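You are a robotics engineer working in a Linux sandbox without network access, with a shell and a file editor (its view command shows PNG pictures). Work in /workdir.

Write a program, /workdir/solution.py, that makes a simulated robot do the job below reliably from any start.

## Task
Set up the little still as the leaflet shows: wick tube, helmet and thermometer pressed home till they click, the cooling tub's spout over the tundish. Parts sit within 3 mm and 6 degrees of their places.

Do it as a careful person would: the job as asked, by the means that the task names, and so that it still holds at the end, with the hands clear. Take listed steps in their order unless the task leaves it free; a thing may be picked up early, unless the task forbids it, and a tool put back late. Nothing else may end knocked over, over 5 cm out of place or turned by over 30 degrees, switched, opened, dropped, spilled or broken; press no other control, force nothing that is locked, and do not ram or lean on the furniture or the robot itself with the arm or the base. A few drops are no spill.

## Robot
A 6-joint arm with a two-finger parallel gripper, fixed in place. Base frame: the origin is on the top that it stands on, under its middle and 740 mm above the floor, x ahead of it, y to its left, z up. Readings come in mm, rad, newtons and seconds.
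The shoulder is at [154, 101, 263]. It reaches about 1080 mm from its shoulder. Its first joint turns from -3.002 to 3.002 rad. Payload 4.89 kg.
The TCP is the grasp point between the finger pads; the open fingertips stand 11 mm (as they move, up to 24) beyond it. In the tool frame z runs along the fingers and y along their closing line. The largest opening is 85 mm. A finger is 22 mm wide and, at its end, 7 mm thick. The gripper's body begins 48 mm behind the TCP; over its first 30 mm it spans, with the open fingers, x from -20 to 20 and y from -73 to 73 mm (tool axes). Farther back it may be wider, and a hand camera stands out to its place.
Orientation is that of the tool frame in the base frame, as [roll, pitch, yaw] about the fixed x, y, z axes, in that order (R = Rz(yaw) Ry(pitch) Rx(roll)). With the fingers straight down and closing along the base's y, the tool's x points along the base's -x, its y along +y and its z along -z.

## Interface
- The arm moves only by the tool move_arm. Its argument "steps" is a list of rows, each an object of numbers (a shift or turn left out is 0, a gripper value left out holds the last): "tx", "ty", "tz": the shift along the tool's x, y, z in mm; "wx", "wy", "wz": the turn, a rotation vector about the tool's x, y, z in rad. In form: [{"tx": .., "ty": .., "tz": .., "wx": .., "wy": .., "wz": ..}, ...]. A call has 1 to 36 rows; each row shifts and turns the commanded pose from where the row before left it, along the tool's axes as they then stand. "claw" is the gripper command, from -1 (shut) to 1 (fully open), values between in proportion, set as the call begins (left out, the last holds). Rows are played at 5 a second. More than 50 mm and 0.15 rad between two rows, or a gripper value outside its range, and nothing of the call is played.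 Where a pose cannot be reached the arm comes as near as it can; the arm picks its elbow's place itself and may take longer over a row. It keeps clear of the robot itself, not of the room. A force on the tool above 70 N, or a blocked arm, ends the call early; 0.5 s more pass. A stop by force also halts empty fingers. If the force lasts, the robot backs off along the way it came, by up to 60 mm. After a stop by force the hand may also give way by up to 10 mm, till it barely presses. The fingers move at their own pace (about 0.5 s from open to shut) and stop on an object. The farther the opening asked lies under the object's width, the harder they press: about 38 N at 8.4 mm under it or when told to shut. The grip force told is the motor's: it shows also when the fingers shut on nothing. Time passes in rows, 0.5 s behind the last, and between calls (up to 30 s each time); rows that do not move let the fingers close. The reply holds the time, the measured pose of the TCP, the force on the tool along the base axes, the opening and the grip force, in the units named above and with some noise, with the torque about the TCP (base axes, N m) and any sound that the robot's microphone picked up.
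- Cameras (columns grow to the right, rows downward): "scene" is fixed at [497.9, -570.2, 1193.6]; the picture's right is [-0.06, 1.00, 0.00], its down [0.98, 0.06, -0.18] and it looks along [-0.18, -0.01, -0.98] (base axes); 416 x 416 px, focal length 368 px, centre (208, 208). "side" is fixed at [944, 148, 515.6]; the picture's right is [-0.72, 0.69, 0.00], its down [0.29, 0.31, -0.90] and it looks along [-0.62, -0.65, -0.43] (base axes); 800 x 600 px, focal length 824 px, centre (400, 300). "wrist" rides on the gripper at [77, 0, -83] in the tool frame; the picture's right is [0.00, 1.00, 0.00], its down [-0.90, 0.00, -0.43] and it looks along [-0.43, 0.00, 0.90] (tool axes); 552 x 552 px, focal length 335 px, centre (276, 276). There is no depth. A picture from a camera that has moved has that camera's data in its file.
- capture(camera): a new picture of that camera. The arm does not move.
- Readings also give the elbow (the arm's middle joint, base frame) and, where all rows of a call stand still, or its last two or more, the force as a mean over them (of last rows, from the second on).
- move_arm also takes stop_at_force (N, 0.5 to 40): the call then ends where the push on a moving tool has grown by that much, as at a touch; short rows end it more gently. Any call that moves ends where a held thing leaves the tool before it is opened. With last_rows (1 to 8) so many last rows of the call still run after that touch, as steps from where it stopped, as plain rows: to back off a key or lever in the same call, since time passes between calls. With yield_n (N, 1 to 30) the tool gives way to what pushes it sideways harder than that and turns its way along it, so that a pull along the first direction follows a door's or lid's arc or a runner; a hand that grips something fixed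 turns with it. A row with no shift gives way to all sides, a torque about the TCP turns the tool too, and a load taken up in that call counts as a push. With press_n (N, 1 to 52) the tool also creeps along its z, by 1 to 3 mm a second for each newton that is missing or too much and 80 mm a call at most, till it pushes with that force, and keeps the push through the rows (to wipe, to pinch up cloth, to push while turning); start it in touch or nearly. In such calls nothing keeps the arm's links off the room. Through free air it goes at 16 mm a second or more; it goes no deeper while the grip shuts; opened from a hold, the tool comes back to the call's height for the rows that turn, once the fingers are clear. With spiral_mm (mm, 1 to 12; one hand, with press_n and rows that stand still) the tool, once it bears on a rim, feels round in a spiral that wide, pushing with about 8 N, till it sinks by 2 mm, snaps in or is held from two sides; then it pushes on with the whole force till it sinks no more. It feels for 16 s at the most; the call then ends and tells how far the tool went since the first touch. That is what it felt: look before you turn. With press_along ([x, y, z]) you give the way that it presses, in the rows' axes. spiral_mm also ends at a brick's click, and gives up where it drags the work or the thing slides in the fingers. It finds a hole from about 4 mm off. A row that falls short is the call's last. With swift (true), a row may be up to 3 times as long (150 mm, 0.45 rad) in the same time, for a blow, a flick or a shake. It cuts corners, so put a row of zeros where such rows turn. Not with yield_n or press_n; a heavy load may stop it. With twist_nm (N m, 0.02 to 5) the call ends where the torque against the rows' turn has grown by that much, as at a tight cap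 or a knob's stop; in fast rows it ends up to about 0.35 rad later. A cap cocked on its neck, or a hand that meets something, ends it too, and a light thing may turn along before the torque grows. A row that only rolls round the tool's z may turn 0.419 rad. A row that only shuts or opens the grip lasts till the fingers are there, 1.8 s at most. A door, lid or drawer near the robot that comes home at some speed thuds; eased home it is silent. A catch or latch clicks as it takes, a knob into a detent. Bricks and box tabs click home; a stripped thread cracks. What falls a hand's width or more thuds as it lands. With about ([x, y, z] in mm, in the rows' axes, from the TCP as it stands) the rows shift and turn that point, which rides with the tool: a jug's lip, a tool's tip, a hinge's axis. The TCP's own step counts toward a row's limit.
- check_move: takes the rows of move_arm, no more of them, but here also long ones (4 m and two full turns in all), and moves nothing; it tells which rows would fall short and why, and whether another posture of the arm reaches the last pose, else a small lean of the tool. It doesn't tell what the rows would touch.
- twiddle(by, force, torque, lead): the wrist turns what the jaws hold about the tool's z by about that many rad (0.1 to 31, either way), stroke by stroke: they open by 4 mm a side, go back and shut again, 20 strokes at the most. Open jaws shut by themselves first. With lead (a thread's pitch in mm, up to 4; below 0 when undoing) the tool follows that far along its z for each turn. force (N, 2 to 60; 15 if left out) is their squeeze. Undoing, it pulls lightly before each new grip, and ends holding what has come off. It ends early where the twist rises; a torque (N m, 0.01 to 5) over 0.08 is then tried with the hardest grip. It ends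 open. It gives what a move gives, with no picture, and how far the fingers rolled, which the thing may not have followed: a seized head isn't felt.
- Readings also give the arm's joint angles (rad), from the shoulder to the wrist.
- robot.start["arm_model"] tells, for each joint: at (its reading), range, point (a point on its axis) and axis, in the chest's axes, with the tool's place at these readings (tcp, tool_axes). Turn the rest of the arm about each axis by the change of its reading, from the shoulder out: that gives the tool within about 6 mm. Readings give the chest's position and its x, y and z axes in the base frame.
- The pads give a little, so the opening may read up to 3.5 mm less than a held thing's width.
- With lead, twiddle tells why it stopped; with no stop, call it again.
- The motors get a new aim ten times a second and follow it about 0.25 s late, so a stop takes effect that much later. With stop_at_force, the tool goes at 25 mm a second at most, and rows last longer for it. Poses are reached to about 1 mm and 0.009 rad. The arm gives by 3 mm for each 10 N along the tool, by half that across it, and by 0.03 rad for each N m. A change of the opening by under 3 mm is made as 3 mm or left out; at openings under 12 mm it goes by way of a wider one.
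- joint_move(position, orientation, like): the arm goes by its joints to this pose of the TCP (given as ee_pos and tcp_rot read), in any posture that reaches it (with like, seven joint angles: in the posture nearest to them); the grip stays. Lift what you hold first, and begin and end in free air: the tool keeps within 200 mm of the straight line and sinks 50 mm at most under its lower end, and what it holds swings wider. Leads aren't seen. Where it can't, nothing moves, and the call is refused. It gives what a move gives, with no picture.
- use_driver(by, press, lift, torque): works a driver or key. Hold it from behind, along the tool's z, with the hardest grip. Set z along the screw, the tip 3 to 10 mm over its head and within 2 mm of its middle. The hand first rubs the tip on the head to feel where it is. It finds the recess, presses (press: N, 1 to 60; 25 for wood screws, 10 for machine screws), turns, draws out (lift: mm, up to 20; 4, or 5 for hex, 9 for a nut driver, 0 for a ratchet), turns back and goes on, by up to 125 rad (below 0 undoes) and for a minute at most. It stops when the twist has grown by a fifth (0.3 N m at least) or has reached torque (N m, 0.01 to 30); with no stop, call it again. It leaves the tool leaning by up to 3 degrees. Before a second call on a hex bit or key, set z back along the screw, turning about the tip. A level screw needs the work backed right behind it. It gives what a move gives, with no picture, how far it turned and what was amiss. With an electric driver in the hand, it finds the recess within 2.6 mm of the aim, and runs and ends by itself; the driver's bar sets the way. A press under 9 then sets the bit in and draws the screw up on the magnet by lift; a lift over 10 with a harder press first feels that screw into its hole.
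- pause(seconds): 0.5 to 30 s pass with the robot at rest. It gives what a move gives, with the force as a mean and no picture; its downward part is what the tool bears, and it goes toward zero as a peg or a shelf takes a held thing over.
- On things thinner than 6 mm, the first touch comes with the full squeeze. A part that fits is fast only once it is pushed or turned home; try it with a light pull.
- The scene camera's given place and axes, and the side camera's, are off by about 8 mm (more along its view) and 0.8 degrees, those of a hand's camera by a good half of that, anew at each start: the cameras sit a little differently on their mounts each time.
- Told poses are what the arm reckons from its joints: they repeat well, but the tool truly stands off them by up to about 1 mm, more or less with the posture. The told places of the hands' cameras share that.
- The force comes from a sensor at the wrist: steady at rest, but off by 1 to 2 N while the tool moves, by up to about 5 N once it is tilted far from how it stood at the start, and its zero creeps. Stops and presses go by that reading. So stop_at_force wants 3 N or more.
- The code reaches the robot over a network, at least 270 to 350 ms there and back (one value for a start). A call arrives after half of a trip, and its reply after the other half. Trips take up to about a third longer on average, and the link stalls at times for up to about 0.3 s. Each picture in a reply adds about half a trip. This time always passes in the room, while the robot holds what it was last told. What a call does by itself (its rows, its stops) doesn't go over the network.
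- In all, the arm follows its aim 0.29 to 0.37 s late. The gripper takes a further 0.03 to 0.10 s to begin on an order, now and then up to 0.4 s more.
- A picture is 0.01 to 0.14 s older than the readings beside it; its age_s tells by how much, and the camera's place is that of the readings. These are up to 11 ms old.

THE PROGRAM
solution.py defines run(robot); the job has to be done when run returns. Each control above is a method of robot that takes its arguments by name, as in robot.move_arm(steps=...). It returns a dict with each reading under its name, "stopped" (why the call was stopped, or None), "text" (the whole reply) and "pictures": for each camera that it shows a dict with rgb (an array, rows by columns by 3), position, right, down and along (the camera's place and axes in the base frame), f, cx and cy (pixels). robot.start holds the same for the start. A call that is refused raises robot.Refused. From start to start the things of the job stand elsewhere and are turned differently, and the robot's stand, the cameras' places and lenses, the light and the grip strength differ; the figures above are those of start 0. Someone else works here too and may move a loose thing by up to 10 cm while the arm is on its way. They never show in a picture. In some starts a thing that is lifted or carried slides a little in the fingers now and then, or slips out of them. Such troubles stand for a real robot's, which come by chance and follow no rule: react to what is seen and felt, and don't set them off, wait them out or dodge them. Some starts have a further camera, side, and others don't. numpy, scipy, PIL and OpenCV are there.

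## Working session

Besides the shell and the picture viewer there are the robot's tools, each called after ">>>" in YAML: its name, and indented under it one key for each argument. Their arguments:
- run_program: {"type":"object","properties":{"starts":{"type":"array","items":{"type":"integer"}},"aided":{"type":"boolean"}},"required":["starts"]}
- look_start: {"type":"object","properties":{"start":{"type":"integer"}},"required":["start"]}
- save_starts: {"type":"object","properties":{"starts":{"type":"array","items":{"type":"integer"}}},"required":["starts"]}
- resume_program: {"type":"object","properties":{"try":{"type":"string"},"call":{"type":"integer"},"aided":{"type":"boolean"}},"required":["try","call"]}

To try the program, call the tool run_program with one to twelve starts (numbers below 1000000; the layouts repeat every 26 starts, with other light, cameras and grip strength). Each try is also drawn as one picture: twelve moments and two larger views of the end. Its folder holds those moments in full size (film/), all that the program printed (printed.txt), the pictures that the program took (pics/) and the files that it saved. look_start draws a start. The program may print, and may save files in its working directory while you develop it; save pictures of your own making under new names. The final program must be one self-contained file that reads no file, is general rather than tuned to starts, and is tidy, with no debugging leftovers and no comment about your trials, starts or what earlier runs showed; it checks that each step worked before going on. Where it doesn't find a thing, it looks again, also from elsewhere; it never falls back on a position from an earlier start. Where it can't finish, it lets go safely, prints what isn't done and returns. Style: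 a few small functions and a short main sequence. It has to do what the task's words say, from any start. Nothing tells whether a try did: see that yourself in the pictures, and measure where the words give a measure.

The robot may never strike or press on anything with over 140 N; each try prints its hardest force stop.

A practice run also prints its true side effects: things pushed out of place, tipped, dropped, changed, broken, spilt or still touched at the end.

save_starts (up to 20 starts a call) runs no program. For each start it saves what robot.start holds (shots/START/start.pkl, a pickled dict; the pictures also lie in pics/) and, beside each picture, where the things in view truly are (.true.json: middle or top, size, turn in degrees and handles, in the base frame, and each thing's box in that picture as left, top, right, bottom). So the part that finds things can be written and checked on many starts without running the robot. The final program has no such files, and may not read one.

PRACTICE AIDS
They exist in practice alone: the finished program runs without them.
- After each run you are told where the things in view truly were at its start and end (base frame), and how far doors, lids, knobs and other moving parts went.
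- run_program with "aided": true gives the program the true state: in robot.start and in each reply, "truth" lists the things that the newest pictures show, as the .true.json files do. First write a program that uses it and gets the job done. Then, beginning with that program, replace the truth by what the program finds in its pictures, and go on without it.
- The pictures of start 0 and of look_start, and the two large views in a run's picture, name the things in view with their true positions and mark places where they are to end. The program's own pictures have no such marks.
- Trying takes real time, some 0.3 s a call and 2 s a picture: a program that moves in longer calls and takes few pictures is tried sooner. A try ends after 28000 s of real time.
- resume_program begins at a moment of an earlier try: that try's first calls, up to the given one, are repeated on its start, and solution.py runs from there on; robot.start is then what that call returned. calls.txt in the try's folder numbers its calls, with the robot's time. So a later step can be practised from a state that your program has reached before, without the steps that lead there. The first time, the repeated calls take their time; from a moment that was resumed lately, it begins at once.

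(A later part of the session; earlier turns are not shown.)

```bash
cd /workdir; cat src/a_head.py src/b_model.py src/c_parts.py
```

```text
"""Sets up the little still in the leaflet's order.

Every part has a surface model. The wrist camera, calibrated on the base board, fits these
models to edges and colours; grasps and paths are chosen clear of everything that was found.
Lengths are in mm, angles in rad, and poses are 4 x 4 matrices in the robot's base frame.
"""
import copy
import heapq
import itertools
from contextlib import suppress
from dataclasses import dataclass, replace
from functools import lru_cache

import cv2
import numpy as np
from scipy import ndimage
from scipy.optimize import linear_sum_assignment
from scipy.spatial import ConvexHull
from scipy.spatial.transform import Rotation

UP = np.array([0.0, 0.0, 1.0])


class Trouble(Exception):
    """A step did not work out."""


# ---------------------------------------------------------------- poses

def frame(at=(0, 0, 0), turn=(0, 0, 0)):
    """The pose at a point, turned by a rotation vector."""
    pose = np.eye(4)
    pose[:3, :3] = cv2.Rodrigues(np.array(turn, float))[0]
    pose[:3, 3] = at
    return pose


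def spin(angle):
    return frame(turn=(0, 0, angle))


def pitch(angle):
    return frame(turn=(0, angle, 0))


def raised(pose, height):
    return frame((0, 0, height)) @ pose


def backed(tool, distance):
    return tool @ frame((0, 0, -distance))


def apply(pose, points):
    return np.asarray(points) @ pose[:3, :3].T + pose[:3, 3]


def inverse(pose):
    return np.linalg.inv(pose)


def unit(vectors):
    return vectors / (np.linalg.norm(vectors, axis=-1, keepdims=True) + 1e-12)


def turn_between(a, b):
    """The rotation vector from pose a to pose b, in a's axes."""
    return cv2.Rodrigues(a[:3, :3].T @ b[:3, :3])[0].ravel()


def apart(a, b):
    """The distance and the angle between two poses."""
    return np.linalg.norm(a[:3, 3] - b[:3, 3]), np.linalg.norm(turn_between(a, b))


def tilt_of(pose):
    return np.arccos(np.clip(pose[2, 2], -1, 1))


def heading(vector):
    return np.arctan2(vector[1], vector[0])


def wrap(angle, period=2 * np.pi):
    return (angle + period / 2) % period - period / 2


def spread(weights, count):
    """Indices of `count` samples, evenly spread by weight."""
    total = np.cumsum(weights)
    return np.searchsorted(total, (np.arange(count) + 0.5) / count * total[-1])


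# ---------------------------------------------------------------- surface models

WOOD, BROWN, COPPER, BRASS, PALE, GREEN, BLUE, DARK = range(8)


def resample(path, step):
    """Points along a polyline, its corners kept, and the leg that each gap belongs to."""
    path = np.array(path, float)
    counts = np.ceil(np.linalg.norm(np.diff(path, axis=0), axis=1) / step).astype(int)
    points = [np.linspace(a, b, n, endpoint=False) for a, b, n in zip(path, path[1:], counts)]
    return np.vstack(points + [path[-1:]]), np.repeat(np.arange(len(counts)), counts)


def lathe(profile, paint, at=(0, 0, 0), step=0.8):
    """A (radius, height) profile turned round z; `paint` is one colour, or one for each leg."""
    points, legs = resample(profile, step)
    angle = np.linspace(0, 2 * np.pi, max(24, int(2 * np.pi * points[:, 0].max() / step)) + 1)
    radius, height = points[:, :1], points[:, 1:]
    grid = np.dstack([radius * np.cos(angle), radius * np.sin(angle), height + 0 * angle])
    return grid + at, np.broadcast_to(paint, len(profile) - 1)[legs]


def tube(path, radius, paint, across=(0, 1, 0)):
    """A round tube along a path that never runs in the direction `across`."""
    points, _ = resample(path, 0.8)
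    along = unit(np.gradient(points, axis=0))
    u = unit(np.cross(along, across))
    angle = np.linspace(0, 2 * np.pi, 25)[:, None]
    ring = u[:, None] * np.cos(angle) + np.cross(along, u)[:, None] * np.sin(angle)
    return points[:, None] + radius * ring, np.full(len(points) - 1, paint)


def slab(length, width, height, paint, pose=np.eye(4), bevel=0.1, step=2.0):
    """A box that stands on the xy plane of `pose`."""
    half = np.array([length, width]) / 2
    outline, _ = resample(np.array([(1, 1), (-1, 1), (-1, -1), (1, -1), (1, 1)]) * half, step)
    middle = half.min() - 0.1
    rows, _ = resample([(middle, 0), (0, 0), (0, height - bevel), (bevel, height), (middle, height)], step)
    grid = np.array([np.c_[outline * (1 - inset / half), np.full(len(outline), z)] for inset, z in rows])
    return apply(pose, grid), np.full(len(rows) - 1, paint)


def facets(grid, paint):
    """The faces of a closed grid, and its edges with the normals on either side."""
    cross = np.cross(grid[:-1, 1:] - grid[1:, :-1], grid[1:, 1:] - grid[:-1, :-1])
    normal = unit(cross)
    paint = np.broadcast_to(paint[:, None], normal.shape[:2])
    centre = (grid[:-1, 1:] + grid[1:, :-1] + grid[1:, 1:] + grid[:-1, :-1]) / 4
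    faces = np.dstack([centre, normal, np.linalg.norm(cross, axis=2) / 2, paint])
    rings = np.dstack([grid[1:-1, :-1], grid[1:-1, 1:], normal[:-1], normal[1:], paint[:-1] != paint[1:]])
    ribs = np.dstack([grid[:-1, :-1], grid[1:, :-1], normal, np.roll(normal, 1, axis=1), 0 * paint])
    edges = np.vstack([rings.reshape(-1, 13), ribs.reshape(-1, 13)])
    marked = (np.sum(edges[:, 6:9] * edges[:, 9:12], axis=1) < 1 - 1e-6) | (edges[:, 12] > 0)
    return faces.reshape(-1, 8), edges[marked].astype(np.float32)


class Shape:
    """A rigid surface: tells its distance, its outline and colours as seen from a point, and what it hides."""

    def __init__(self, *pieces):
        faces, edges = (np.vstack(group) for group in zip(*(facets(*piece) for piece in pieces)))
        self.read_faces(faces)
        self.read_edges(edges)
        self.lugs = self.portion(lambda points: self.distance(apply(spin(2.6), points)) > 1.5)
        self.round = not len(self.lugs.faces)

    def read_faces(self, faces):
        points = faces[:, :3]
        self.middle, self.half = (points.max(0) + points.min(0)) / 2, np.ptp(points, axis=0) / 2
        self.centroid = np.average(points, axis=0, weights=faces[:, 6])
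        self.reach = np.linalg.norm(points - self.middle, axis=1).max()
        self.hull = points[ConvexHull(points).vertices]
        self.spacing = 2 + self.reach / 30
        spaced = np.unique((points // self.spacing) @ (1e6, 1e3, 1), return_index=True)[1]
        self.cloud, self.cloud_paints = points[spaced], faces[spaced, 7].astype(int)
        shuffled = faces[np.random.default_rng(0).permutation(len(faces))]
        paints = shuffled[:, 7].astype(int)
        self.faces = shuffled[spread(shuffled[:, 6] / np.sqrt(np.bincount(paints, shuffled[:, 6])[paints]), 400)]
        self.grain = max(1.0, self.reach / 75)
        self.low = points.min(0) - 8 * self.grain
        cells = np.rint((points - self.low) / self.grain).astype(int)
        self.solid = np.zeros(cells.max(0) + 9, bool)
        self.solid[tuple(cells.T)] = True
        self.field = ndimage.distance_transform_edt(~self.solid, self.grain).astype(np.float32)

    def read_edges(self, edges):
        self.at = (edges[:, :3] + edges[:, 3:6]) / 2
        self.run = edges[:, 3:6] - edges[:, :3]
        self.sides = np.stack([edges[:, 6:9], edges[:, 9:12]])
        self.planes = np.sum(self.sides * self.at, axis=2)
        self.crease = (np.sum(self.sides[0] * self.sides[1], axis=1) < 0.85) | (edges[:, 12] > 0)

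    def portion(self, wanted):
        """The same solid, with only the outline and the faces at the wanted points."""
        part, keep = copy.copy(self), wanted(self.at)
        part.at, part.run, part.crease = self.at[keep], self.run[keep], self.crease[keep]
        part.sides, part.planes = self.sides[:, keep], self.planes[:, keep]
        part.faces = self.faces[wanted(self.faces[:, :3])]
        return part

    def distance(self, points):
        """How far points lie from the surface. This and the next methods work in the shape's own frame."""
        cells = (points - self.low) / self.grain
        inside = np.clip(cells, 0, np.subtract(self.solid.shape, 1))
        beyond = np.linalg.norm(cells - inside, axis=1) * self.grain
        return np.hypot(ndimage.map_coordinates(self.field, inside.T, order=1), beyond)

    def hides(self, points, eye):
        """Which points lie behind the surface."""
        rays = eye - points + 1e-6
        walls = (self.middle + np.outer((-1, 1), self.half + self.grain)[:, None] - points) / rays
        first, last = walls.min(axis=0).max(axis=1, initial=0), walls.max(axis=0).min(axis=1, initial=1)
        hidden = first < last
        if hidden.any():
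            starts = (points + first[:, None] * rays - self.low)[hidden] / self.grain + 0.5
            runs = ((last - first)[:, None] * rays)[hidden] / self.grain
            shares = np.linspace(0, 1, int(np.abs(runs).max() / 0.6) + 2, dtype=np.float32)[1:, None, None]
            cells = (starts.T.astype(np.float32) + shares * runs.T.astype(np.float32)).astype(np.int32)
            hidden[hidden] = self.solid[cells[:, 0], cells[:, 1], cells[:, 2]].any(axis=0)
        return hidden

    def outline(self, eye, count):
        """Points and directions along the rims and limbs that show."""
        front = self.sides @ eye.astype(np.float32) > self.planes
        drawn = np.flatnonzero((front[0] != front[1]) | (self.crease & front[0]))
        drawn = drawn[spread(np.linalg.norm(self.run[drawn], axis=1), count)] if len(drawn) else drawn
        lifted = self.at[drawn] + 1.5 * self.grain * unit(self.sides[0, drawn] + self.sides[1, drawn])
        drawn = drawn[~self.hides(lifted, eye)]
        return self.at[drawn], unit(self.run[drawn])

    def patches(self, eye, up, count):
        """Points and paints on the faces that show, but for pale walls: they mirror the table."""
        faces = self.faces[:count]
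        facing = np.sum(faces[:, 3:6] * unit(eye - faces[:, :3]), axis=1)
        faces = faces[(facing > 0.3) & ((faces[:, 7] != PALE) | (faces[:, 3:6] @ up > 0.3))]
        faces = faces[~self.hides(faces[:, :3] + 1.5 * self.grain * faces[:, 3:6], eye)]
        return faces[:, :3], faces[:, 7].astype(int)


# ---------------------------------------------------------------- the still's parts

ROUND = 24
BURNER_RING, PEDESTAL, FLASK_RING = (-72.5, 12.8, 0), (87.5, 12.8, 0), (87.5, -47.2, 0)


def ring(inner, outer, low, high, paint, at=(0, 0, 0), chamfer=1.0):
    profile = [(outer, low), (outer, high), (inner + chamfer, high), (inner, high - chamfer), (inner, low)]
    return lathe(profile, paint, at)


def threefold(radius):
    return [(radius * np.cos(a), radius * np.sin(a), 0) for a in np.radians((90, 210, 330))]


def board_shape():
    screws = [lathe([(4.1, 16), (4.1, 17.7), (0, 17.7)], PALE, (x, y, 0)) for x in (-125.6, 125.6) for y in (-65.5, 65.5)]
    sockets = [ring(3.8, 7.9, 16, 25, BRASS, np.add(at, BURNER_RING)) for at in threefold(46)]
    pedestal = lathe([(20.8, 16), (12.7, 28), (12.7, 88.4), (33.6, 88.4), (33.6, 99), (31.1, 99), (29.6, 97.5),
                      (29.6, 92.3), (0, 92.3)], [BROWN] * 2 + [BRASS] * 6, PEDESTAL)
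    return Shape(slab(274.5, 153.6, 16.2, BROWN, bevel=1.2), pedestal, *screws, *sockets,
                 ring(23.1, 27, 16, 22, BRASS, BURNER_RING), ring(19.4, 23.1, 16, 22, BRASS, FLASK_RING))


def rack_shape():
    sockets = [ring(outer - 4.5, outer, 8, top, WOOD, (x, -59.8, 0))
               for x, outer, top in ((-4, 7.2, 19), (51, 8.9, 13), (101, 8.4, 19), (169, 8.2, 18.5))]
    return Shape(slab(219, 105, 8, WOOD, frame((86, -32, 0)), 0.5, 1.5), *sockets,
                 ring(5, 9.7, 8, 58, WOOD), ring(5, 9.7, 8, 27.5, WOOD, (160, 0, 0)))


def leaflet_shape():
    sheet = frame((0, -96.5, 0), (1.083, 0, 0)) @ frame((0, 151, -3))
    plan = slab(110, 66, 1, COPPER, sheet @ frame((141, -101.5, 3)), step=3)
    prop = slab(390, 256, 3, PALE, frame((0, 68, 127), (1.77, 0, 0)), step=3)
    return Shape(slab(420, 302, 3, PALE, sheet, step=3), slab(420, 193, 2, PALE, step=3), plan, prop)


def stand_shape():
    """The robot's own plate, foot and mast."""
    return Shape(slab(280, 359, 38, DARK, frame((13, -39, 66)), step=5),
                 lathe([(135, 0), (135, 66)], DARK, step=5),
                 lathe([(85, 100), (85, 340), (0, 340)], DARK, (60, 0, 0), step=5),
                 lathe([(27, 100), (27, 800), (0, 800)], DARK, (-85, -180, 0), step=5))


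def wall_shape():
    return Shape(slab(2000, 20, 700, PALE, step=12))


def burner_shape():
    return Shape(lathe([(0, 0), (21, 0), (22, 1), (22, 20), (9.6, 26.5), (9.6, 31), (5.5, 31), (4.5, 29.6),
                        (4.5, 24), (0, 24)], PALE))


def wick_shape():
    return Shape(lathe([(0, 0), (3, 0), (4, 1), (4, 5.4), (8, 5.4), (8, 14.8), (2.8, 14.8), (2.8, 19), (0, 19)],
                       [BRASS] * 6 + [PALE] * 2, step=0.5))


def trivet_shape():
    legs = [lathe([(0, 0), (2, 0), (3, 1), (3, 62)], DARK, at) for at in threefold(46)]
    return Shape(lathe([(37, 62), (50, 62), (50, 70), (39, 70), (37, 68), (37, 62)], DARK), *legs)


def boiler_shape():
    return Shape(lathe([(0, 0), (34, 0), (36, 2), (36, 6), (45.5, 6), (49, 16), (49, 24.4), (49.6, 25), (49, 25.6),
                        (48.5, 36), (42, 48), (28, 57), (28, 72), (24.5, 72), (23, 70.5), (23, 54), (20, 54),
                        (20, 40), (0, 20)], COPPER))


def sieve_shape():
    return Shape(lathe([(0, 0), (22, 0), (22, 3), (2.9, 3), (2.9, 20.4), (6, 20.4), (6, 31), (0, 31)], PALE))


def helmet_shape():
    return Shape(lathe([(0, 0), (21, 0), (22.4, 1.5), (22.4, 8), (25, 8), (28.5, 16), (29.6, 24), (27.5, 34),
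                        (21.8, 44.2), (10.1, 52.5), (10.1, 70), (8, 70), (5, 66.8), (5, 52), (0, 52)],
                       [COPPER] * 9 + [BRASS] * 5))


def flask_shape():
    return Shape(lathe([(0, 0), (17.8, 0), (18, 1.5), (18, 26), (9, 36.3), (9, 44), (4.8, 44), (4.8, 30), (0, 30)], GREEN))


def tundish_shape():
    return Shape(lathe([(0, 0), (2.7, 0), (3.7, 1.5), (3.7, 12.8), (15.2, 22.6), (15.2, 31.1), (13.3, 31.1),
                        (13.3, 23.5), (1.7, 12.3), (0, 12.3)], [PALE] * 5 + [BLUE] + [PALE] * 3, step=0.6))


def tub_shape():
    body = lathe([(0, 0), (28, 0), (29, 1), (29, 68), (26.9, 68), (26.9, 6), (26.3, 4.3), (25, 3.3), (23, 3), (0, 3)],
                 [PALE] * 4 + [BLUE] * 5)
    spout = tube([(29, 0, 16.2), (54.6, 0, 14.8), (58.4, 0, 13.3), (59.8, 0, 10), (59.8, 0, 5.2)], 3, BRASS)
    return Shape(body, spout, ring(3.5, 8.5, 3, 10.5, BRASS, chamfer=2.4))


def worm_shape():
    turns = np.linspace(0, 4, 49)
    helix = np.c_[18.1 * np.cos(2 * np.pi * turns), 18.1 * np.sin(2 * np.pi * turns), 13.6 + 9.9 * turns]
    collar = lathe([(0, 58), (3, 58), (3, 63.3), (10.1, 63.3), (10.1, 84), (8, 84), (5, 80.8), (5, 66), (0, 66)],
                   [COPPER] * 2 + [BRASS] * 6)
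    return Shape(collar, tube([(0, 0, 10.8), *helix, (0, 0, 58.5)], 2.8, COPPER, UP),
                 lathe([(0, 0), (2, 0), (3, 1), (3, 12), (0, 13)], COPPER))


def pipe_shape():
    head = lathe([(0, 0), (3.5, 0), (4.3, 1), (4.3, 32.5), (7.5, 32.5), (7.5, 57.5), (4, 57.5), (2.5, 55.8),
                  (2.5, 46.5), (0, 46.5)], [COPPER] * 3 + [BRASS] * 6)
    bend = [(6, 0, 38.8), (60, 0, 42.7), (150.8, 0, 22.7), (156.5, 0, 18.5), (160, 0, 10.8), (160, 0, -31.5)]
    return Shape(head, tube(bend, 4.35, COPPER))


def thermometer_shape():
    return Shape(lathe([(0, 0), (1.4, 0), (2, 0.8), (2, 11), (14, 14), (14, 24), (0, 24)], PALE, step=0.6))


@dataclass(eq=False)
class Thing:
    """Something on the table; for a part, also how it is held and where it belongs."""
    name: str
    shape: Shape
    grips: list = ()            # (pose whose y is the closing line, width, drawback)
    base: "Thing" = None        # what it is put on
    seat: tuple = (0, 0, 0)     # where its foot belongs, in the base's frame
    entry: float = 0.0          # how deep it sinks into its seat
    slack: float = 3.0          # if it first bears higher over its seat than this, it is on a rim
    fold: int = ROUND           # in how many turns about its axis it fits
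    facing: float = 0.0         # its turn on its base
    bridges_to: "Thing" = None  # what takes its other end
    clicks: bool = False
    top: float = 0.0            # the height of its flat top, if parts may lie on it
    holder: bool = False        # whether loose parts may stand in its sockets
    printed: bool = False       # whether it shows pictures in every paint
    pose: np.ndarray = None
    lost_at: np.ndarray = None  # where it was last, while its pose is not known
    seated: bool = False
    tries: int = 0

    @property
    def middle(self):
        return apply(self.pose, self.shape.middle)

    @property
    def crown(self):
        """The top of its axis, in its own frame."""
        return UP * (self.shape.middle[2] + self.shape.half[2])

    @property
    def due(self):
        """Whether all that it is to rest on is in place."""
        return all(host.seated for host in (self.base, self.bridges_to) if host)

    @property
    def home(self):
        """The pose in which it belongs."""
        at = apply(self.base.pose, self.seat)
        toward = self.bridges_to.home[:3, 3] - at if self.bridges_to else self.base.pose[:3, 0]
        return frame(at) @ spin(heading(toward) + self.facing)

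    def lose(self):
        self.lost_at, self.pose = self.middle, None

    def likenesses(self, pose):
        """The poses that are as good as this one."""
        return np.array([pose @ spin(2 * np.pi * k / self.fold) for k in range(self.fold)])

    def nearest(self, pose, wanted):
        """Of the poses that are as good as this one, the one nearest to the wanted one."""
        turn = heading((inverse(pose) @ wanted)[:3, 0])
        return pose @ spin(turn if self.fold == ROUND else turn - wrap(turn, 2 * np.pi / self.fold))


def waist(height, width, drawback=0.0, turn=0.0):
    """A grip across a part's axis."""
    return frame((0, 0, height), (0, 0, turn)), width, drawback


def still_parts(board):
    """The parts in the leaflet's order."""
    circle = np.radians(np.arange(0, 360, 15))
    on_ring = [(spin(turn) @ frame((0, 42.8, 66)) @ spin(flip), 14.5, 0) for turn in circle[:8] for flip in (0, np.pi)]
    on_ring += [(spin(turn) @ frame((0, 43.5, 66), (flip, 0, 0)), 8, 4) for turn in circle[2:7:2] for flip in (-np.pi / 2, np.pi / 2)]
    spout_in_sight = [waist(54, 58, 1.5 + 1.5 * np.cos(turn), turn) for turn in circle]
    on_bend = [(frame((x, 0, z), (0, slope, 0)) @ spin(flip) @ frame(turn=(roll, 0, 0)) @ pitch(np.pi / 2), 8.8, drawback)
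               for x, z, slope, drawback in ((62, 42.2, 0, 0), (44, 41.5, -0.07, 0.3), (80, 38.3, 0.217, 0.5), (120, 29.5, 0.217, 3))
               for flip in (0, np.pi) for roll in circle[::6] if x != 62 or abs(np.sin(roll)) < 0.5]
    burner = Thing("burner", burner_shape(), [waist(14, 44)], board, (*BURNER_RING[:2], 16), 6)
    wick = Thing("wick tube", wick_shape(), [waist(9.8, 16)], burner, (0, 0, 26), 5, clicks=True)
    trivet = Thing("trivet", trivet_shape(), on_ring, board, (*BURNER_RING[:2], 16), 9, fold=3)
    boiler = Thing("boiler", boiler_shape(), [waist(66, 56), waist(3, 72, 12)], trivet, (0, 0, 64), 6)
    sieve = Thing("sieve", sieve_shape(), [waist(26, 12), waist(1.5, 44, 8)], boiler, (0, 0, 54), 18)
    helmet = Thing("helmet", helmet_shape(), [waist(62, 20), waist(24, 59, 2)], boiler, (0, 0, 62), 23, 6, clicks=True)
    flask = Thing("flask", flask_shape(), [waist(19, 36)], board, (*FLASK_RING[:2], 16), 6)
    tundish = Thing("tundish", tundish_shape(), [waist(26, 30)], flask, (0, 0, 30), 14)
    tub = Thing("tub", tub_shape(), spout_in_sight, board, (*PEDESTAL[:2], 92), 7, fold=1, facing=-np.pi / 2)
    worm = Thing("worm", worm_shape(), [waist(75, 20.4), waist(33, 42, 2)], tub, (0, 0, 4), 65)
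    pipe = Thing("swan neck", pipe_shape(), on_bend, helmet, (0, 0, 51.5), 18, 6, fold=1, bridges_to=worm)
    thermometer = Thing("thermometer", thermometer_shape(), [waist(19, 28)], pipe, (0, 0, 46.5), 11, 9.5, clicks=True)
    return [burner, wick, trivet, boiler, sieve, helmet, flask, tundish, tub, worm, pipe, thermometer]
```

```bash
cd /workdir; cat src/d_view.py src/e_find.py
```

```text
# ---------------------------------------------------------------- pictures

TWISTS = np.diag([1, 1, 1, 0.03, 0.03, 0.03])
ON_TABLE = TWISTS[[0, 1, 5]]


def packed(image, kind=np.uint8):
    """A map in whole 255ths, to save memory."""
    return np.rint(255 * image).astype(kind)


def sample(image, pixels):
    """Bilinear samples of a packed map at (..., 2) pixel places; 0 outside of it."""
    places = pixels.reshape(-1, pixels.shape[-2], 2).astype(np.float32)
    values = cv2.remap(image, places, None, cv2.INTER_LINEAR)
    return values.reshape(pixels.shape[:-1] + image.shape[2:]) / np.float32(255)


# For each paint, the mean and the spread of (hue, saturation, brightness) against the table's wood.
TONES = np.array([[(0.01, 0.00, -0.1), (0.03, 0.05, 0.45)],
                  [(0.11, -0.07, -0.35), (0.03, 0.07, 0.35)],
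                  [(0.36, 0.28, -0.8), (0.14, 0.17, 0.55)],
                  [(-0.06, 0.45, -0.5), (0.07, 0.22, 0.5)],
                  [(-0.04, -0.25, 0.1), (0.035, 0.07, 0.4)],
                  [(-0.55, 0.12, -0.5), (0.22, 0.10, 0.5)],
                  [(-0.12, -0.55, -1.0), (0.13, 0.17, 0.6)],
                  [(0.00, -0.22, -1.2), (0.04, 0.11, 0.45)]], np.float32)


def tones(rgb):
    """Hue, saturation and brightness, on scales where light and colour cast only shift them."""
    red, green, blue = np.moveaxis(np.log(rgb + 8), -1, 0)
    return np.stack([red - green - 0.42 * (green - blue), green - blue, (red + green + blue) / 3], axis=-1)


def wood_colour(rgb):
    """The table's colour: of the warm colours that fill much of a picture, the yellowest."""
    pixels = rgb[::2, ::2].reshape(-1, 3).astype(np.float32)
    red, green, blue = pixels.T
    pixels = pixels[(red < 246) & (green > 60) & (green > 1.2 * blue) & (red > green)]
    hue, saturation, _ = tones(pixels).T
    alike = hue < np.percentile(hue, 40)
    for _ in range(3):
        alike = np.hypot((hue - np.median(hue[alike])) / 0.03, (saturation - np.median(saturation[alike])) / 0.07) < 1
    return np.median(pixels[alike], axis=0)


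def paint_map(rgb, wood):
    """How likely each pixel shows each paint; overexposed channels are read as wood would have them."""
    glare = np.clip(1.1 * cv2.medianBlur(rgb[..., 2].copy(), 121), 225, 252)
    rgb = cv2.GaussianBlur(rgb.astype(np.float32), (0, 0), 0.8)
    for channel in (1, 0):
        burnt = (rgb[..., channel] > 246) & (rgb[..., 2] < glare)
        rgb[burnt, channel] = np.maximum(rgb[burnt, channel], rgb[burnt, channel + 1] * wood[channel] / wood[channel + 1])
    shades = tones(rgb) - tones(wood)
    odds = np.dstack([(1 + (shades - mean) ** 2 @ width ** -2 / 8) ** -5.5 / width.prod() for mean, width in TONES])
    return odds / odds.sum(axis=-1, keepdims=True)


def lenient(paints):
    """Glints and reflections mix paints up, so whatever isn't wood counts a little for each of them."""
    return 0.8 * paints + 0.2 * paints[..., COPPER:].sum(axis=-1, keepdims=True)


def edge_field(rgb):
    """Edge strength, 0 to 1 whatever the contrast, as a vector at twice the edge's angle."""
    lab = cv2.cvtColor(rgb.astype(np.float32) / 255, cv2.COLOR_RGB2Lab)
    lab = np.dstack([cv2.GaussianBlur(lab[..., 0], (0, 0), 0.6), 1.3 * cv2.GaussianBlur(lab[..., 1:], (0, 0), 0.9)])
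    gx, gy = (cv2.Scharr(lab, -1, dx, 1 - dx) / 32 for dx in (1, 0))
    field = np.dstack([(gx * gx - gy * gy).sum(2), 2 * (gx * gy).sum(2)])
    size = np.sqrt(np.hypot(field[..., 0], field[..., 1]))
    local = cv2.GaussianBlur(cv2.dilate(size, np.ones((3, 3))), (0, 0), 1.5)
    return field / (local[..., None] ** 2 + 1.5 ** 2)


def hidden(points, eye, things):
    """Which points lie behind any of the things."""
    behind, rays = np.zeros(len(points), bool), unit(eye - points)
    for thing in things:
        away = eye - thing.middle
        if away @ away - np.max(rays @ away) ** 2 < thing.shape.reach ** 2:
            back = inverse(thing.pose)
            behind |= thing.shape.hides(apply(back, points + 2 * rays), apply(back, eye))
    return behind


class View:
    """One picture, with its camera's pose and the maps that models are matched against."""

    def __init__(self, picture, mount=None, opening=None, wood=None):
        self.rgb, self.focal = picture["rgb"], picture["f"]
        self.centre = np.array([picture["cx"], picture["cy"]]) - 0.5
        self.told = frame(picture["position"])
        self.told[:3, :3] = Rotation.from_matrix(np.transpose([picture[k] for k in ("right", "down", "along")])).as_matrix()
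        self.mount = np.eye(4) if mount is None else mount
        self.wood = wood_colour(self.rgb) if wood is None else wood
        self.edges, self.paints = packed(edge_field(self.rgb), np.int16), packed(paint_map(self.rgb, self.wood))
        self.soft_edges = cv2.GaussianBlur(3 * self.edges // 2, (0, 0), 1.0)
        self.free = packed(np.ones(self.rgb.shape[:2]))
        if opening is not None:
            self.blank_hand(opening)

    def blank_hand(self, opening):
        """Takes the gripper out of the picture."""
        for corners in hand_corners(opening, 6):
            pixels = self.pixels(apply(inverse(LENS @ self.mount), corners))
            cv2.fillConvexPoly(self.free, cv2.convexHull(np.clip(pixels, -4000, 4000).astype(np.int32)), 0)
        self.free = cv2.erode(self.free, np.ones((5, 5)))

    @property
    def pose(self):
        return self.told @ self.mount

    def pixels(self, points):
        """Where points in the camera's own frame show."""
        return self.focal * points[..., :2] / np.maximum(points[..., 2:], 1) + self.centre

    def project(self, points):
        return self.pixels(apply(inverse(self.pose), points))

    def scale(self, point):
        """Pixels to the mm at a point."""
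        return self.focal / np.linalg.norm(point - self.pose[:3, 3])

    def open_to(self, points, others):
        """Which points show in this picture, past the gripper and the other things."""
        if not len(points):
            return np.zeros(0, bool)
        return (sample(self.free, self.project(points)[None])[0] > 0.99) & ~hidden(points, self.pose[:3, 3], others)

    def outline(self, shape, pose, others, count):
        """A placed shape's outline points that show, and their normals in the picture."""
        points, runs = shape.outline(apply(inverse(pose), self.pose[:3, 3]), count)
        points, runs = apply(pose, points), runs @ pose[:3, :3].T
        seen = self.open_to(points, others)
        points, runs = points[seen], runs[seen]
        along = unit(self.project(points + 0.1 * runs) - self.project(points))
        return points, along[:, ::-1] * (1, -1)

    def patches(self, shape, pose, others, count):
        """A placed shape's surface points that show, and their paints."""
        points, paints = shape.patches(apply(inverse(pose), self.pose[:3, 3]), pose[2, :3], count)
        points = apply(pose, points)
        seen = self.open_to(points, others)
        return points[seen], paints[seen]

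    def unexplained(self, known):
        """The paint map without the paints that known things account for."""
        paints = self.paints * (self.free[..., None] > 0) / np.float32(255)
        for thing in known:
            pixels = np.rint(self.project(apply(thing.pose, thing.shape.cloud))).astype(int)
            inside = np.all((pixels >= 0) & (pixels < self.free.shape[::-1]), axis=1)
            marks = np.zeros(paints.shape, np.uint8)
            marks[(*pixels[inside].T[::-1], slice(None) if thing.printed else thing.shape.cloud_paints[inside])] = 1
            size = 3 + 2 * int(0.8 * thing.shape.spacing * self.scale(thing.middle))
            paints[cv2.dilate(marks, np.ones((size, size))) > 0] = 0
        return paints


def edge_match(field, pixels, normals):
    """How well the edges at these pixels run across the normals, -1 to 1."""
    doubled = np.c_[normals[:, 0] ** 2 - normals[:, 1] ** 2, 2 * normals[:, 0] * normals[:, 1]]
    return np.sum(sample(field, pixels) * doubled, axis=-1)


def edge_targets(view, points, normals, span):
    """For each outline point, the best edge within `span` pixels across it, and its strength."""
    offsets = np.linspace(-1.5, 1.5, 25) * span
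    pixels = view.project(points)
    match = edge_match(view.edges, pixels + offsets[:, None, None] * normals, normals)
    peaks = (match[1:-1] >= match[:-2]) & (match[1:-1] >= match[2:])
    merit = peaks * match[1:-1] * np.exp(-0.5 * (offsets[1:-1, None] / span) ** 2)
    best, each = merit.argmax(0), np.arange(len(points))
    before, top, after = (match[best + k, each] for k in range(3))
    shift = np.clip(0.5 * (after - before) / (2 * top - before - after + 1e-6), -0.5, 0.5)
    offset = offsets[best + 1] + shift * (offsets[1] - offsets[0])
    return pixels + offset[:, None] * normals, np.clip(merit.max(0), 0, 0.7)


def edge_pairs(shape, pose, views, others, count, span):
    """For each view that shows a shape: (view, outline points, normals, edges found, their strengths)."""
    outlines = [(view, *view.outline(shape, pose, others, count)) for view in views]
    return [(*outline, *edge_targets(*outline, span)) for outline in outlines if len(outline[1]) > 8]


def robust_step(misses, weights, softness, hold, gone):
    """The parameters that minimise `misses(parameters)`, outliers weighted down.

    `hold` pulls each parameter back to where it was before it had moved by `gone`.
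    """
    step = np.zeros(len(gone))
    base = misses(step)
    slope = np.transpose([(misses(0.01 * row) - base) / 0.01 for row in np.eye(len(step))])
    for _ in range(4):
        pull = slope.T * weights / (1 + ((base + slope @ step) / softness) ** 2)
        step = -np.linalg.solve(pull @ slope + np.diag(0.3 + hold + 0 * step), pull @ base + hold * gone)
    return step


def nudged(pose, twist, about):
    """A pose shifted by twist[:3] and turned by twist[3:] (base axes) about a point."""
    return frame(about + twist[:3], twist[3:]) @ frame(-about) @ pose


def fit(shape, pose, views, freedoms, others=(), spans=(4, 3, 2, 1.5, 1, 1), count=300, hold=0.0):
    """Moves a shape onto the pictures' edges; `freedoms` are the twists that it may follow."""
    gone = np.zeros(len(freedoms))
    for span in spans:
        about, pairs = apply(pose, shape.middle), edge_pairs(shape, pose, views, others, count, span)
        if not pairs:
            break

        def misses(step):
            move = nudged(np.eye(4), step @ freedoms, about)
            return np.concatenate([np.sum((view.project(apply(move, points)) - targets) * normals, axis=1)
                                   for view, points, normals, targets, _ in pairs])

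        step = robust_step(misses, np.concatenate([pair[4] for pair in pairs]), span / 2, np.asarray(hold), gone)
        pose, gone = nudged(pose, step @ freedoms, about), gone + step
    return pose


# ---------------------------------------------------------------- finding things

def grid(half_length, half_width, step):
    """Points on the xy plane, in rows and columns."""
    xs, ys = (step * np.arange(-(half // step), half // step + 1) for half in (half_length, half_width))
    return np.dstack([*np.meshgrid(xs, ys), np.zeros((len(ys), len(xs)))])


def floor_under(points, supports):
    """The height of the table, the rack or the board at these points."""
    height = np.zeros(points.shape[:-1])
    for support in supports:
        local = apply(inverse(support.pose), points) - support.shape.middle
        height[np.all(np.abs(local[..., :2]) < support.shape.half[:2], axis=-1)] = support.top
    return height


def sag(shape, down, cone):
    """Of the directions round `down`, the one that brings a lying shape's weight lowest, and by how much."""
    downs = unit(down + cone * np.vstack([np.zeros(3), np.random.default_rng(0).uniform(-1, 1, (400, 3))]))
    heights = np.max((shape.hull - shape.centroid) @ downs.T, axis=0)
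    return downs[heights.argmin()], heights[0] - heights.min()


def grounded(shape, down):
    """The pose of a shape on the xy plane, its middle over the origin, with this direction of its own pointing down."""
    pose = pitch(np.arccos(-down[2])) @ spin(-heading(down) * (down[2] > -1))
    return frame(-apply(pose, shape.middle) * (1, 1, 0) - UP * apply(pose, shape.hull)[:, 2].min()) @ pose


@lru_cache
def rests(shape):
    """The ways in which a shape can lie on a level top, or very nearly; the upright one first."""
    found, tilts = [-UP], np.radians(np.arange(12, 193, 2))
    for roll in np.radians(np.arange(0, 1 if shape.round else 360, 30)):
        downs = apply(spin(roll), np.c_[np.sin(tilts), 0 * tilts, -np.cos(tilts)])
        heights = np.max((shape.hull - shape.centroid) @ downs.T, axis=0) + 0.1 * shape.reach * tilts
        for down in downs[3:-3][(heights == ndimage.minimum_filter1d(heights, 7))[3:-3]]:
            down = sag(shape, down, 0.04)[0]
            if sag(shape, down, 0.13)[1] < 1.4 and np.max(np.dot(found, down)) < 0.995:
                found.append(down)
    return [grounded(shape, down) for down in found]


def headings(shape, rest):
    """The turns about the vertical that are worth telling apart."""
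    if shape.round and abs(rest[2, 2]) > 0.99:
        return [0.0]
    return np.radians(np.arange(0, 360, 6 if shape.reach > 80 or (shape.reach > 50 and rest[2, 2] == 1) else 15))


@lru_cache(None)
def marks(shape, up):
    """Some points, with their paints, that show from above or aslant when this axis of the shape is up."""
    aside = unit(np.cross(up, (1, 2, 3)))
    eyes = [1e4 * apply(frame(turn=np.multiply(up, turn)), up + 0.7 * aside) for turn in np.arange(4) * np.pi / 2]
    points, paints = (np.concatenate(group) for group in zip(*(shape.patches(eye, up, 200) for eye in eyes)))
    chosen = spread(np.ones(len(points)), 48)
    return points[chosen], paints[chosen]


class Clues:
    """How much of each paint the pictures agree on, in level slices over a patch of the table."""

    def __init__(self, views, patch, half_sizes, step, known):
        self.patch, self.step, self.views = patch, step, views
        self.ground = apply(patch, grid(*half_sizes, step))
        self.ground[..., 2] = floor_under(self.ground, [thing for thing in known if thing.top])
        self.maps = [np.dstack([packed(lenient(view.unexplained(known))), view.free]) for view in views]
        self.slices = {}

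    def level(self, number):
        if number not in self.slices:
            points = self.ground + UP * number * 2 * self.step
            total = sum(sample(paints, view.project(points)) for view, paints in zip(self.views, self.maps))
            self.slices[number] = np.moveaxis(packed(total[..., :-1] / (total[..., -1:] + 0.5)), -1, 0).copy()
        return self.slices[number]

    def support(self, shape, rest):
        """For every spot, how well the paints there suit a shape that lies this way."""
        points, paints = marks(shape, tuple(rest[2, :3].round(3)))
        cells = np.rint(apply(rest, points) / self.step / (1, 1, 2)).astype(int)
        rows, columns = self.ground.shape[:2]
        rim = np.abs(cells).max()
        total = np.zeros((rows + 2 * rim, columns + 2 * rim), np.int16)
        for (x, y, z), paint in zip(cells, paints):
            total[rim - y:rim - y + rows, rim - x:rim - x + columns] += self.level(z)[paint]
        total = total[rim:rim + rows, rim:rim + columns] / np.float32(255 * len(cells))
        return packed(np.maximum(total - 0.6 * cv2.blur(total, (3 * rim, 3 * rim)), 0))

    def guesses(self, shape, ways, spots):
        """For the likeliest spots, the likeliest poses there."""
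        ways = [spin(turn) @ way for way in ways for turn in headings(shape, way)]
        maps = np.empty((len(ways), *self.ground.shape[:2]), np.uint8)
        for plane, way in zip(maps, ways):
            plane[:] = self.support(shape, way)
        best, near = maps.max(axis=0), int(shape.reach / self.step / 2) + 1
        least = max(8, best.max() / (spots + 1))
        for _ in range(spots):
            row, column = np.unravel_index(best.argmax(), best.shape)
            if best[row, column] < least:
                return
            window = np.s_[max(row - near, 0):row + near + 1, max(column - near, 0):column + near + 1]
            local = maps[(slice(None), *window)].reshape(len(ways), -1)
            places = self.ground[window].reshape(-1, 3)[local.argmax(axis=1)]
            yield [frame(places[k] - self.patch[:3, 3]) @ self.patch @ ways[k] for k in np.argsort(local.max(axis=1))[::-1][:240 // spots]]
            best[max(row - 2 * near, 0):row + 2 * near + 1, max(column - 2 * near, 0):column + 2 * near + 1] = 0


def agreement(shape, pose, views, others, shifts=np.zeros((1, 3))):
    """How well edges and paints bear a pose out, 0 to 1, for each of the shifts."""
    edges, paints = [np.zeros((len(shifts), 12))], [np.zeros((len(shifts), 4))]
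    for view in views:
        points, normals = view.outline(shape, pose, others, 120)
        if len(points):
            edges.append(edge_match(view.soft_edges, view.project(points + shifts[:, None]), normals))
        points, expected = view.patches(shape, pose, others, 100)
        if len(points):
            shown = lenient(sample(view.paints, view.project(points + shifts[:, None])))
            paints.append(shown[:, np.arange(len(points)), expected])
    return np.hstack(edges).mean(axis=1) * (0.3 + 0.7 * np.sqrt(np.hstack(paints).mean(axis=1)))


def calibrate(shape, pose, mount, views, spans):
    """Fits a shape's place on the table together with the camera mount that the views share."""
    for span in spans:
        for view in views:
            view.mount = mount
        about, pairs = apply(pose, shape.middle), edge_pairs(shape, pose, views, [], 900, span)

        def moved(step):
            return nudged(np.eye(4), step[:3] @ ON_TABLE, about), mount @ frame(step[3:6], step[6:] / 300)

        def misses(step):
            move, seat = moved(step)
            return np.concatenate([np.sum((view.pixels(apply(inverse(view.told @ seat) @ move, points)) - targets) * normals, axis=1)
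                                   for view, points, normals, targets, _ in pairs])

        move, mount = moved(robust_step(misses, np.concatenate([pair[4] for pair in pairs]), span / 2, 0, np.zeros(9)))
        pose = move @ pose
    return agreement(shape, pose, views, [])[0], pose, mount


def best_views(views, point, count=5):
    """The nearest of the views that show a point."""
    return sorted((view for view in views if view.open_to(point[None], [])[0]), key=lambda view: -view.scale(point))[:count]


def turned(shape, pose, views, others, widest=np.pi):
    """The pose turned about the shape's own axis, if its spout, legs or coil agree clearly better so."""
    if shape.round:
        return pose
    poses = [pose @ spin(turn) for turn in sorted(np.linspace(-widest, widest, 11 + 2 * int(40 * widest / np.pi)), key=abs)]
    scores = np.array([agreement(shape.lugs, pose, views, others)[0] for pose in poses])
    return poses[scores.argmax()] if scores.max() > scores[0] + 0.08 else pose


def combed(shape, views, patch, half_sizes, turns):
    """(agreement, pose) of the best of all upright poses on a patch."""
    shifts = grid(30, 30, 5).reshape(-1, 3) @ patch[:3, :3].T
    poses = [patch @ frame(at) @ spin(turn) for at in grid(*half_sizes, 60).reshape(-1, 3) for turn in turns]
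    scores = np.array([agreement(shape, pose, views, [], shifts) for pose in poses])
    poses = [fit(shape, frame(shifts[scores[k].argmax()]) @ poses[k], views, ON_TABLE) for k in np.argsort(-scores.max(axis=1))[:8]]
    return max(((agreement(shape, pose, views, [])[0], pose) for pose in poses), key=lambda sighting: sighting[0])


def sightings(shape, clues, known, ways, spots):
    """(agreement, pose) for the places where a shape may lie in one of these ways, the best first."""
    shifts = grid(3 * clues.step, 3 * clues.step, clues.step / 2).reshape(-1, 3)
    found = []
    for poses in clues.guesses(shape, ways, spots):
        views = best_views(clues.views, apply(poses[0], shape.middle))
        scores = np.array([agreement(shape, pose, views, known, shifts) for pose in poses])
        for k in np.argsort(-scores.max(axis=1))[:3]:
            pose = fit(shape, frame(shifts[scores[k].argmax()]) @ poses[k], views, ON_TABLE, known, (4, 3, 2, 1), 200)
            found.append((agreement(shape, pose, views, known)[0] * (1 if pose[2, 2] > 0.99 else 0.88), pose))
    return sorted(found, key=lambda sighting: -sighting[0])


def all_sightings(parts, clues, known, spots):
    """For each part its upright sightings, and tipped ones too unless an upright one is beyond doubt."""
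    hunches = {}
    for part in parts:
        found = sightings(part.shape, clues, known, rests(part.shape)[:1], spots)
        if not found or found[0][0] < (0.7 if part.shape.round else 0.5):
            found += sightings(part.shape, clues, known, rests(part.shape)[1:], spots)
        hunches[part] = sorted(found, key=lambda sighting: -sighting[0])
    return hunches


def refined(shape, pose, views, others):
    """A closer fit; a tipped thing may also lean and roll, given pictures from two sides."""
    if tilt_of(pose) > 0.1 and len(views) > 1:
        return fit(shape, pose, views, TWISTS, others, count=500, hold=(3, 3, 20, 10, 10, 3))
    return fit(shape, pose, views, ON_TABLE, others, count=500, hold=3)


def jogged(shape, pose, views, others, vigour=1.0):
    """The best of many fits from jogged poses: a thing may lean on another, and a coil fits in many false ways."""
    def merit(trial):
        return agreement(shape, trial, views, others)[0] + 0.02 * min(apply(trial, shape.hull)[:, 2].min() + 1, 0)

    chance, best = np.random.default_rng(0), merit(pose) + 0.05
    for size in np.linspace(vigour, 0.3, int(80 * vigour)):
        twist = size * chance.normal(size=6) * np.repeat((2, 5 / shape.reach), 3)
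        trial = nudged(pose @ spin(chance.choice((0, 2)) * chance.normal()), twist, apply(pose, shape.middle))
        trial = fit(shape, trial, views, TWISTS, others, (4, 3, 2, 1.5, 1), 250, (3, 3, 10, 1, 1, 1))
        score = merit(trial)
        if score > best:
            pose, best = trial, score
    return pose


def collides(shape, pose, things):
    """Whether a shape would be just where one of the things is, or one of the fittings on its top."""
    points = apply(pose, shape.cloud)
    return any(np.mean((thing.shape.distance(apply(inverse(thing.pose), points)) < 2.5) & (points[:, 2] > thing.top + 3)) > 0.12
               for thing in things if not thing.holder)


def share_out(hunches):
    """Pairs parts with places so that their sightings agree best on the whole; gives (part, agreement, pose)."""
    places, table = [], {}
    for row, (part, found) in enumerate(hunches.items()):
        for score, pose in found:
            middle = apply(pose, part.shape.middle)[:2]
            column = next((k for k, place in enumerate(places) if np.linalg.norm(place - middle) < 15), len(places))
            places[column:column + 1] = places[column:column + 1] or [middle]
            table.setdefault((row, column), (part, score, pose))
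    gains = np.zeros((len(hunches), len(places)))
    for cell, (_, score, _) in table.items():
        gains[cell] = max(score, 0) ** 4
    return [table[cell] for cell in zip(*linear_sum_assignment(gains, maximize=True)) if cell in table]


def identify(missing, views, patch, half_sizes, known, need, spots):
    """Gives a pose to those missing parts that show well enough on a patch; tells where the others may be."""
    if not missing:
        return []
    hunches = all_sightings(missing, Clues(views, patch, half_sizes, 3, known), known, spots)
    for part, score, pose in sorted(share_out(hunches), key=lambda share: -share[0].shape.reach):
        if score > need / 2:
            near = best_views(views, apply(pose, part.shape.middle))
            plain = refined(part.shape, turned(part.shape, pose, near, known), near, known)
            pose = jogged(part.shape, plain, near, known) if score < 0.5 and len(near) > 1 else plain
            score = max(agreement(part.shape, plain, near, known)[0], agreement(part.shape, pose, near, known)[0] - 0.09)
            if score > need and not collides(part.shape, pose, known):
                part.pose, known = pose, known + [part]
    left = [(score, part, pose) for part in missing if part.pose is None for score, pose in hunches[part]]
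    return [apply(pose, part.shape.middle) for _, part, pose in sorted(left, key=lambda hunch: -hunch[0])
            if not collides(part.shape, pose, known)]
```

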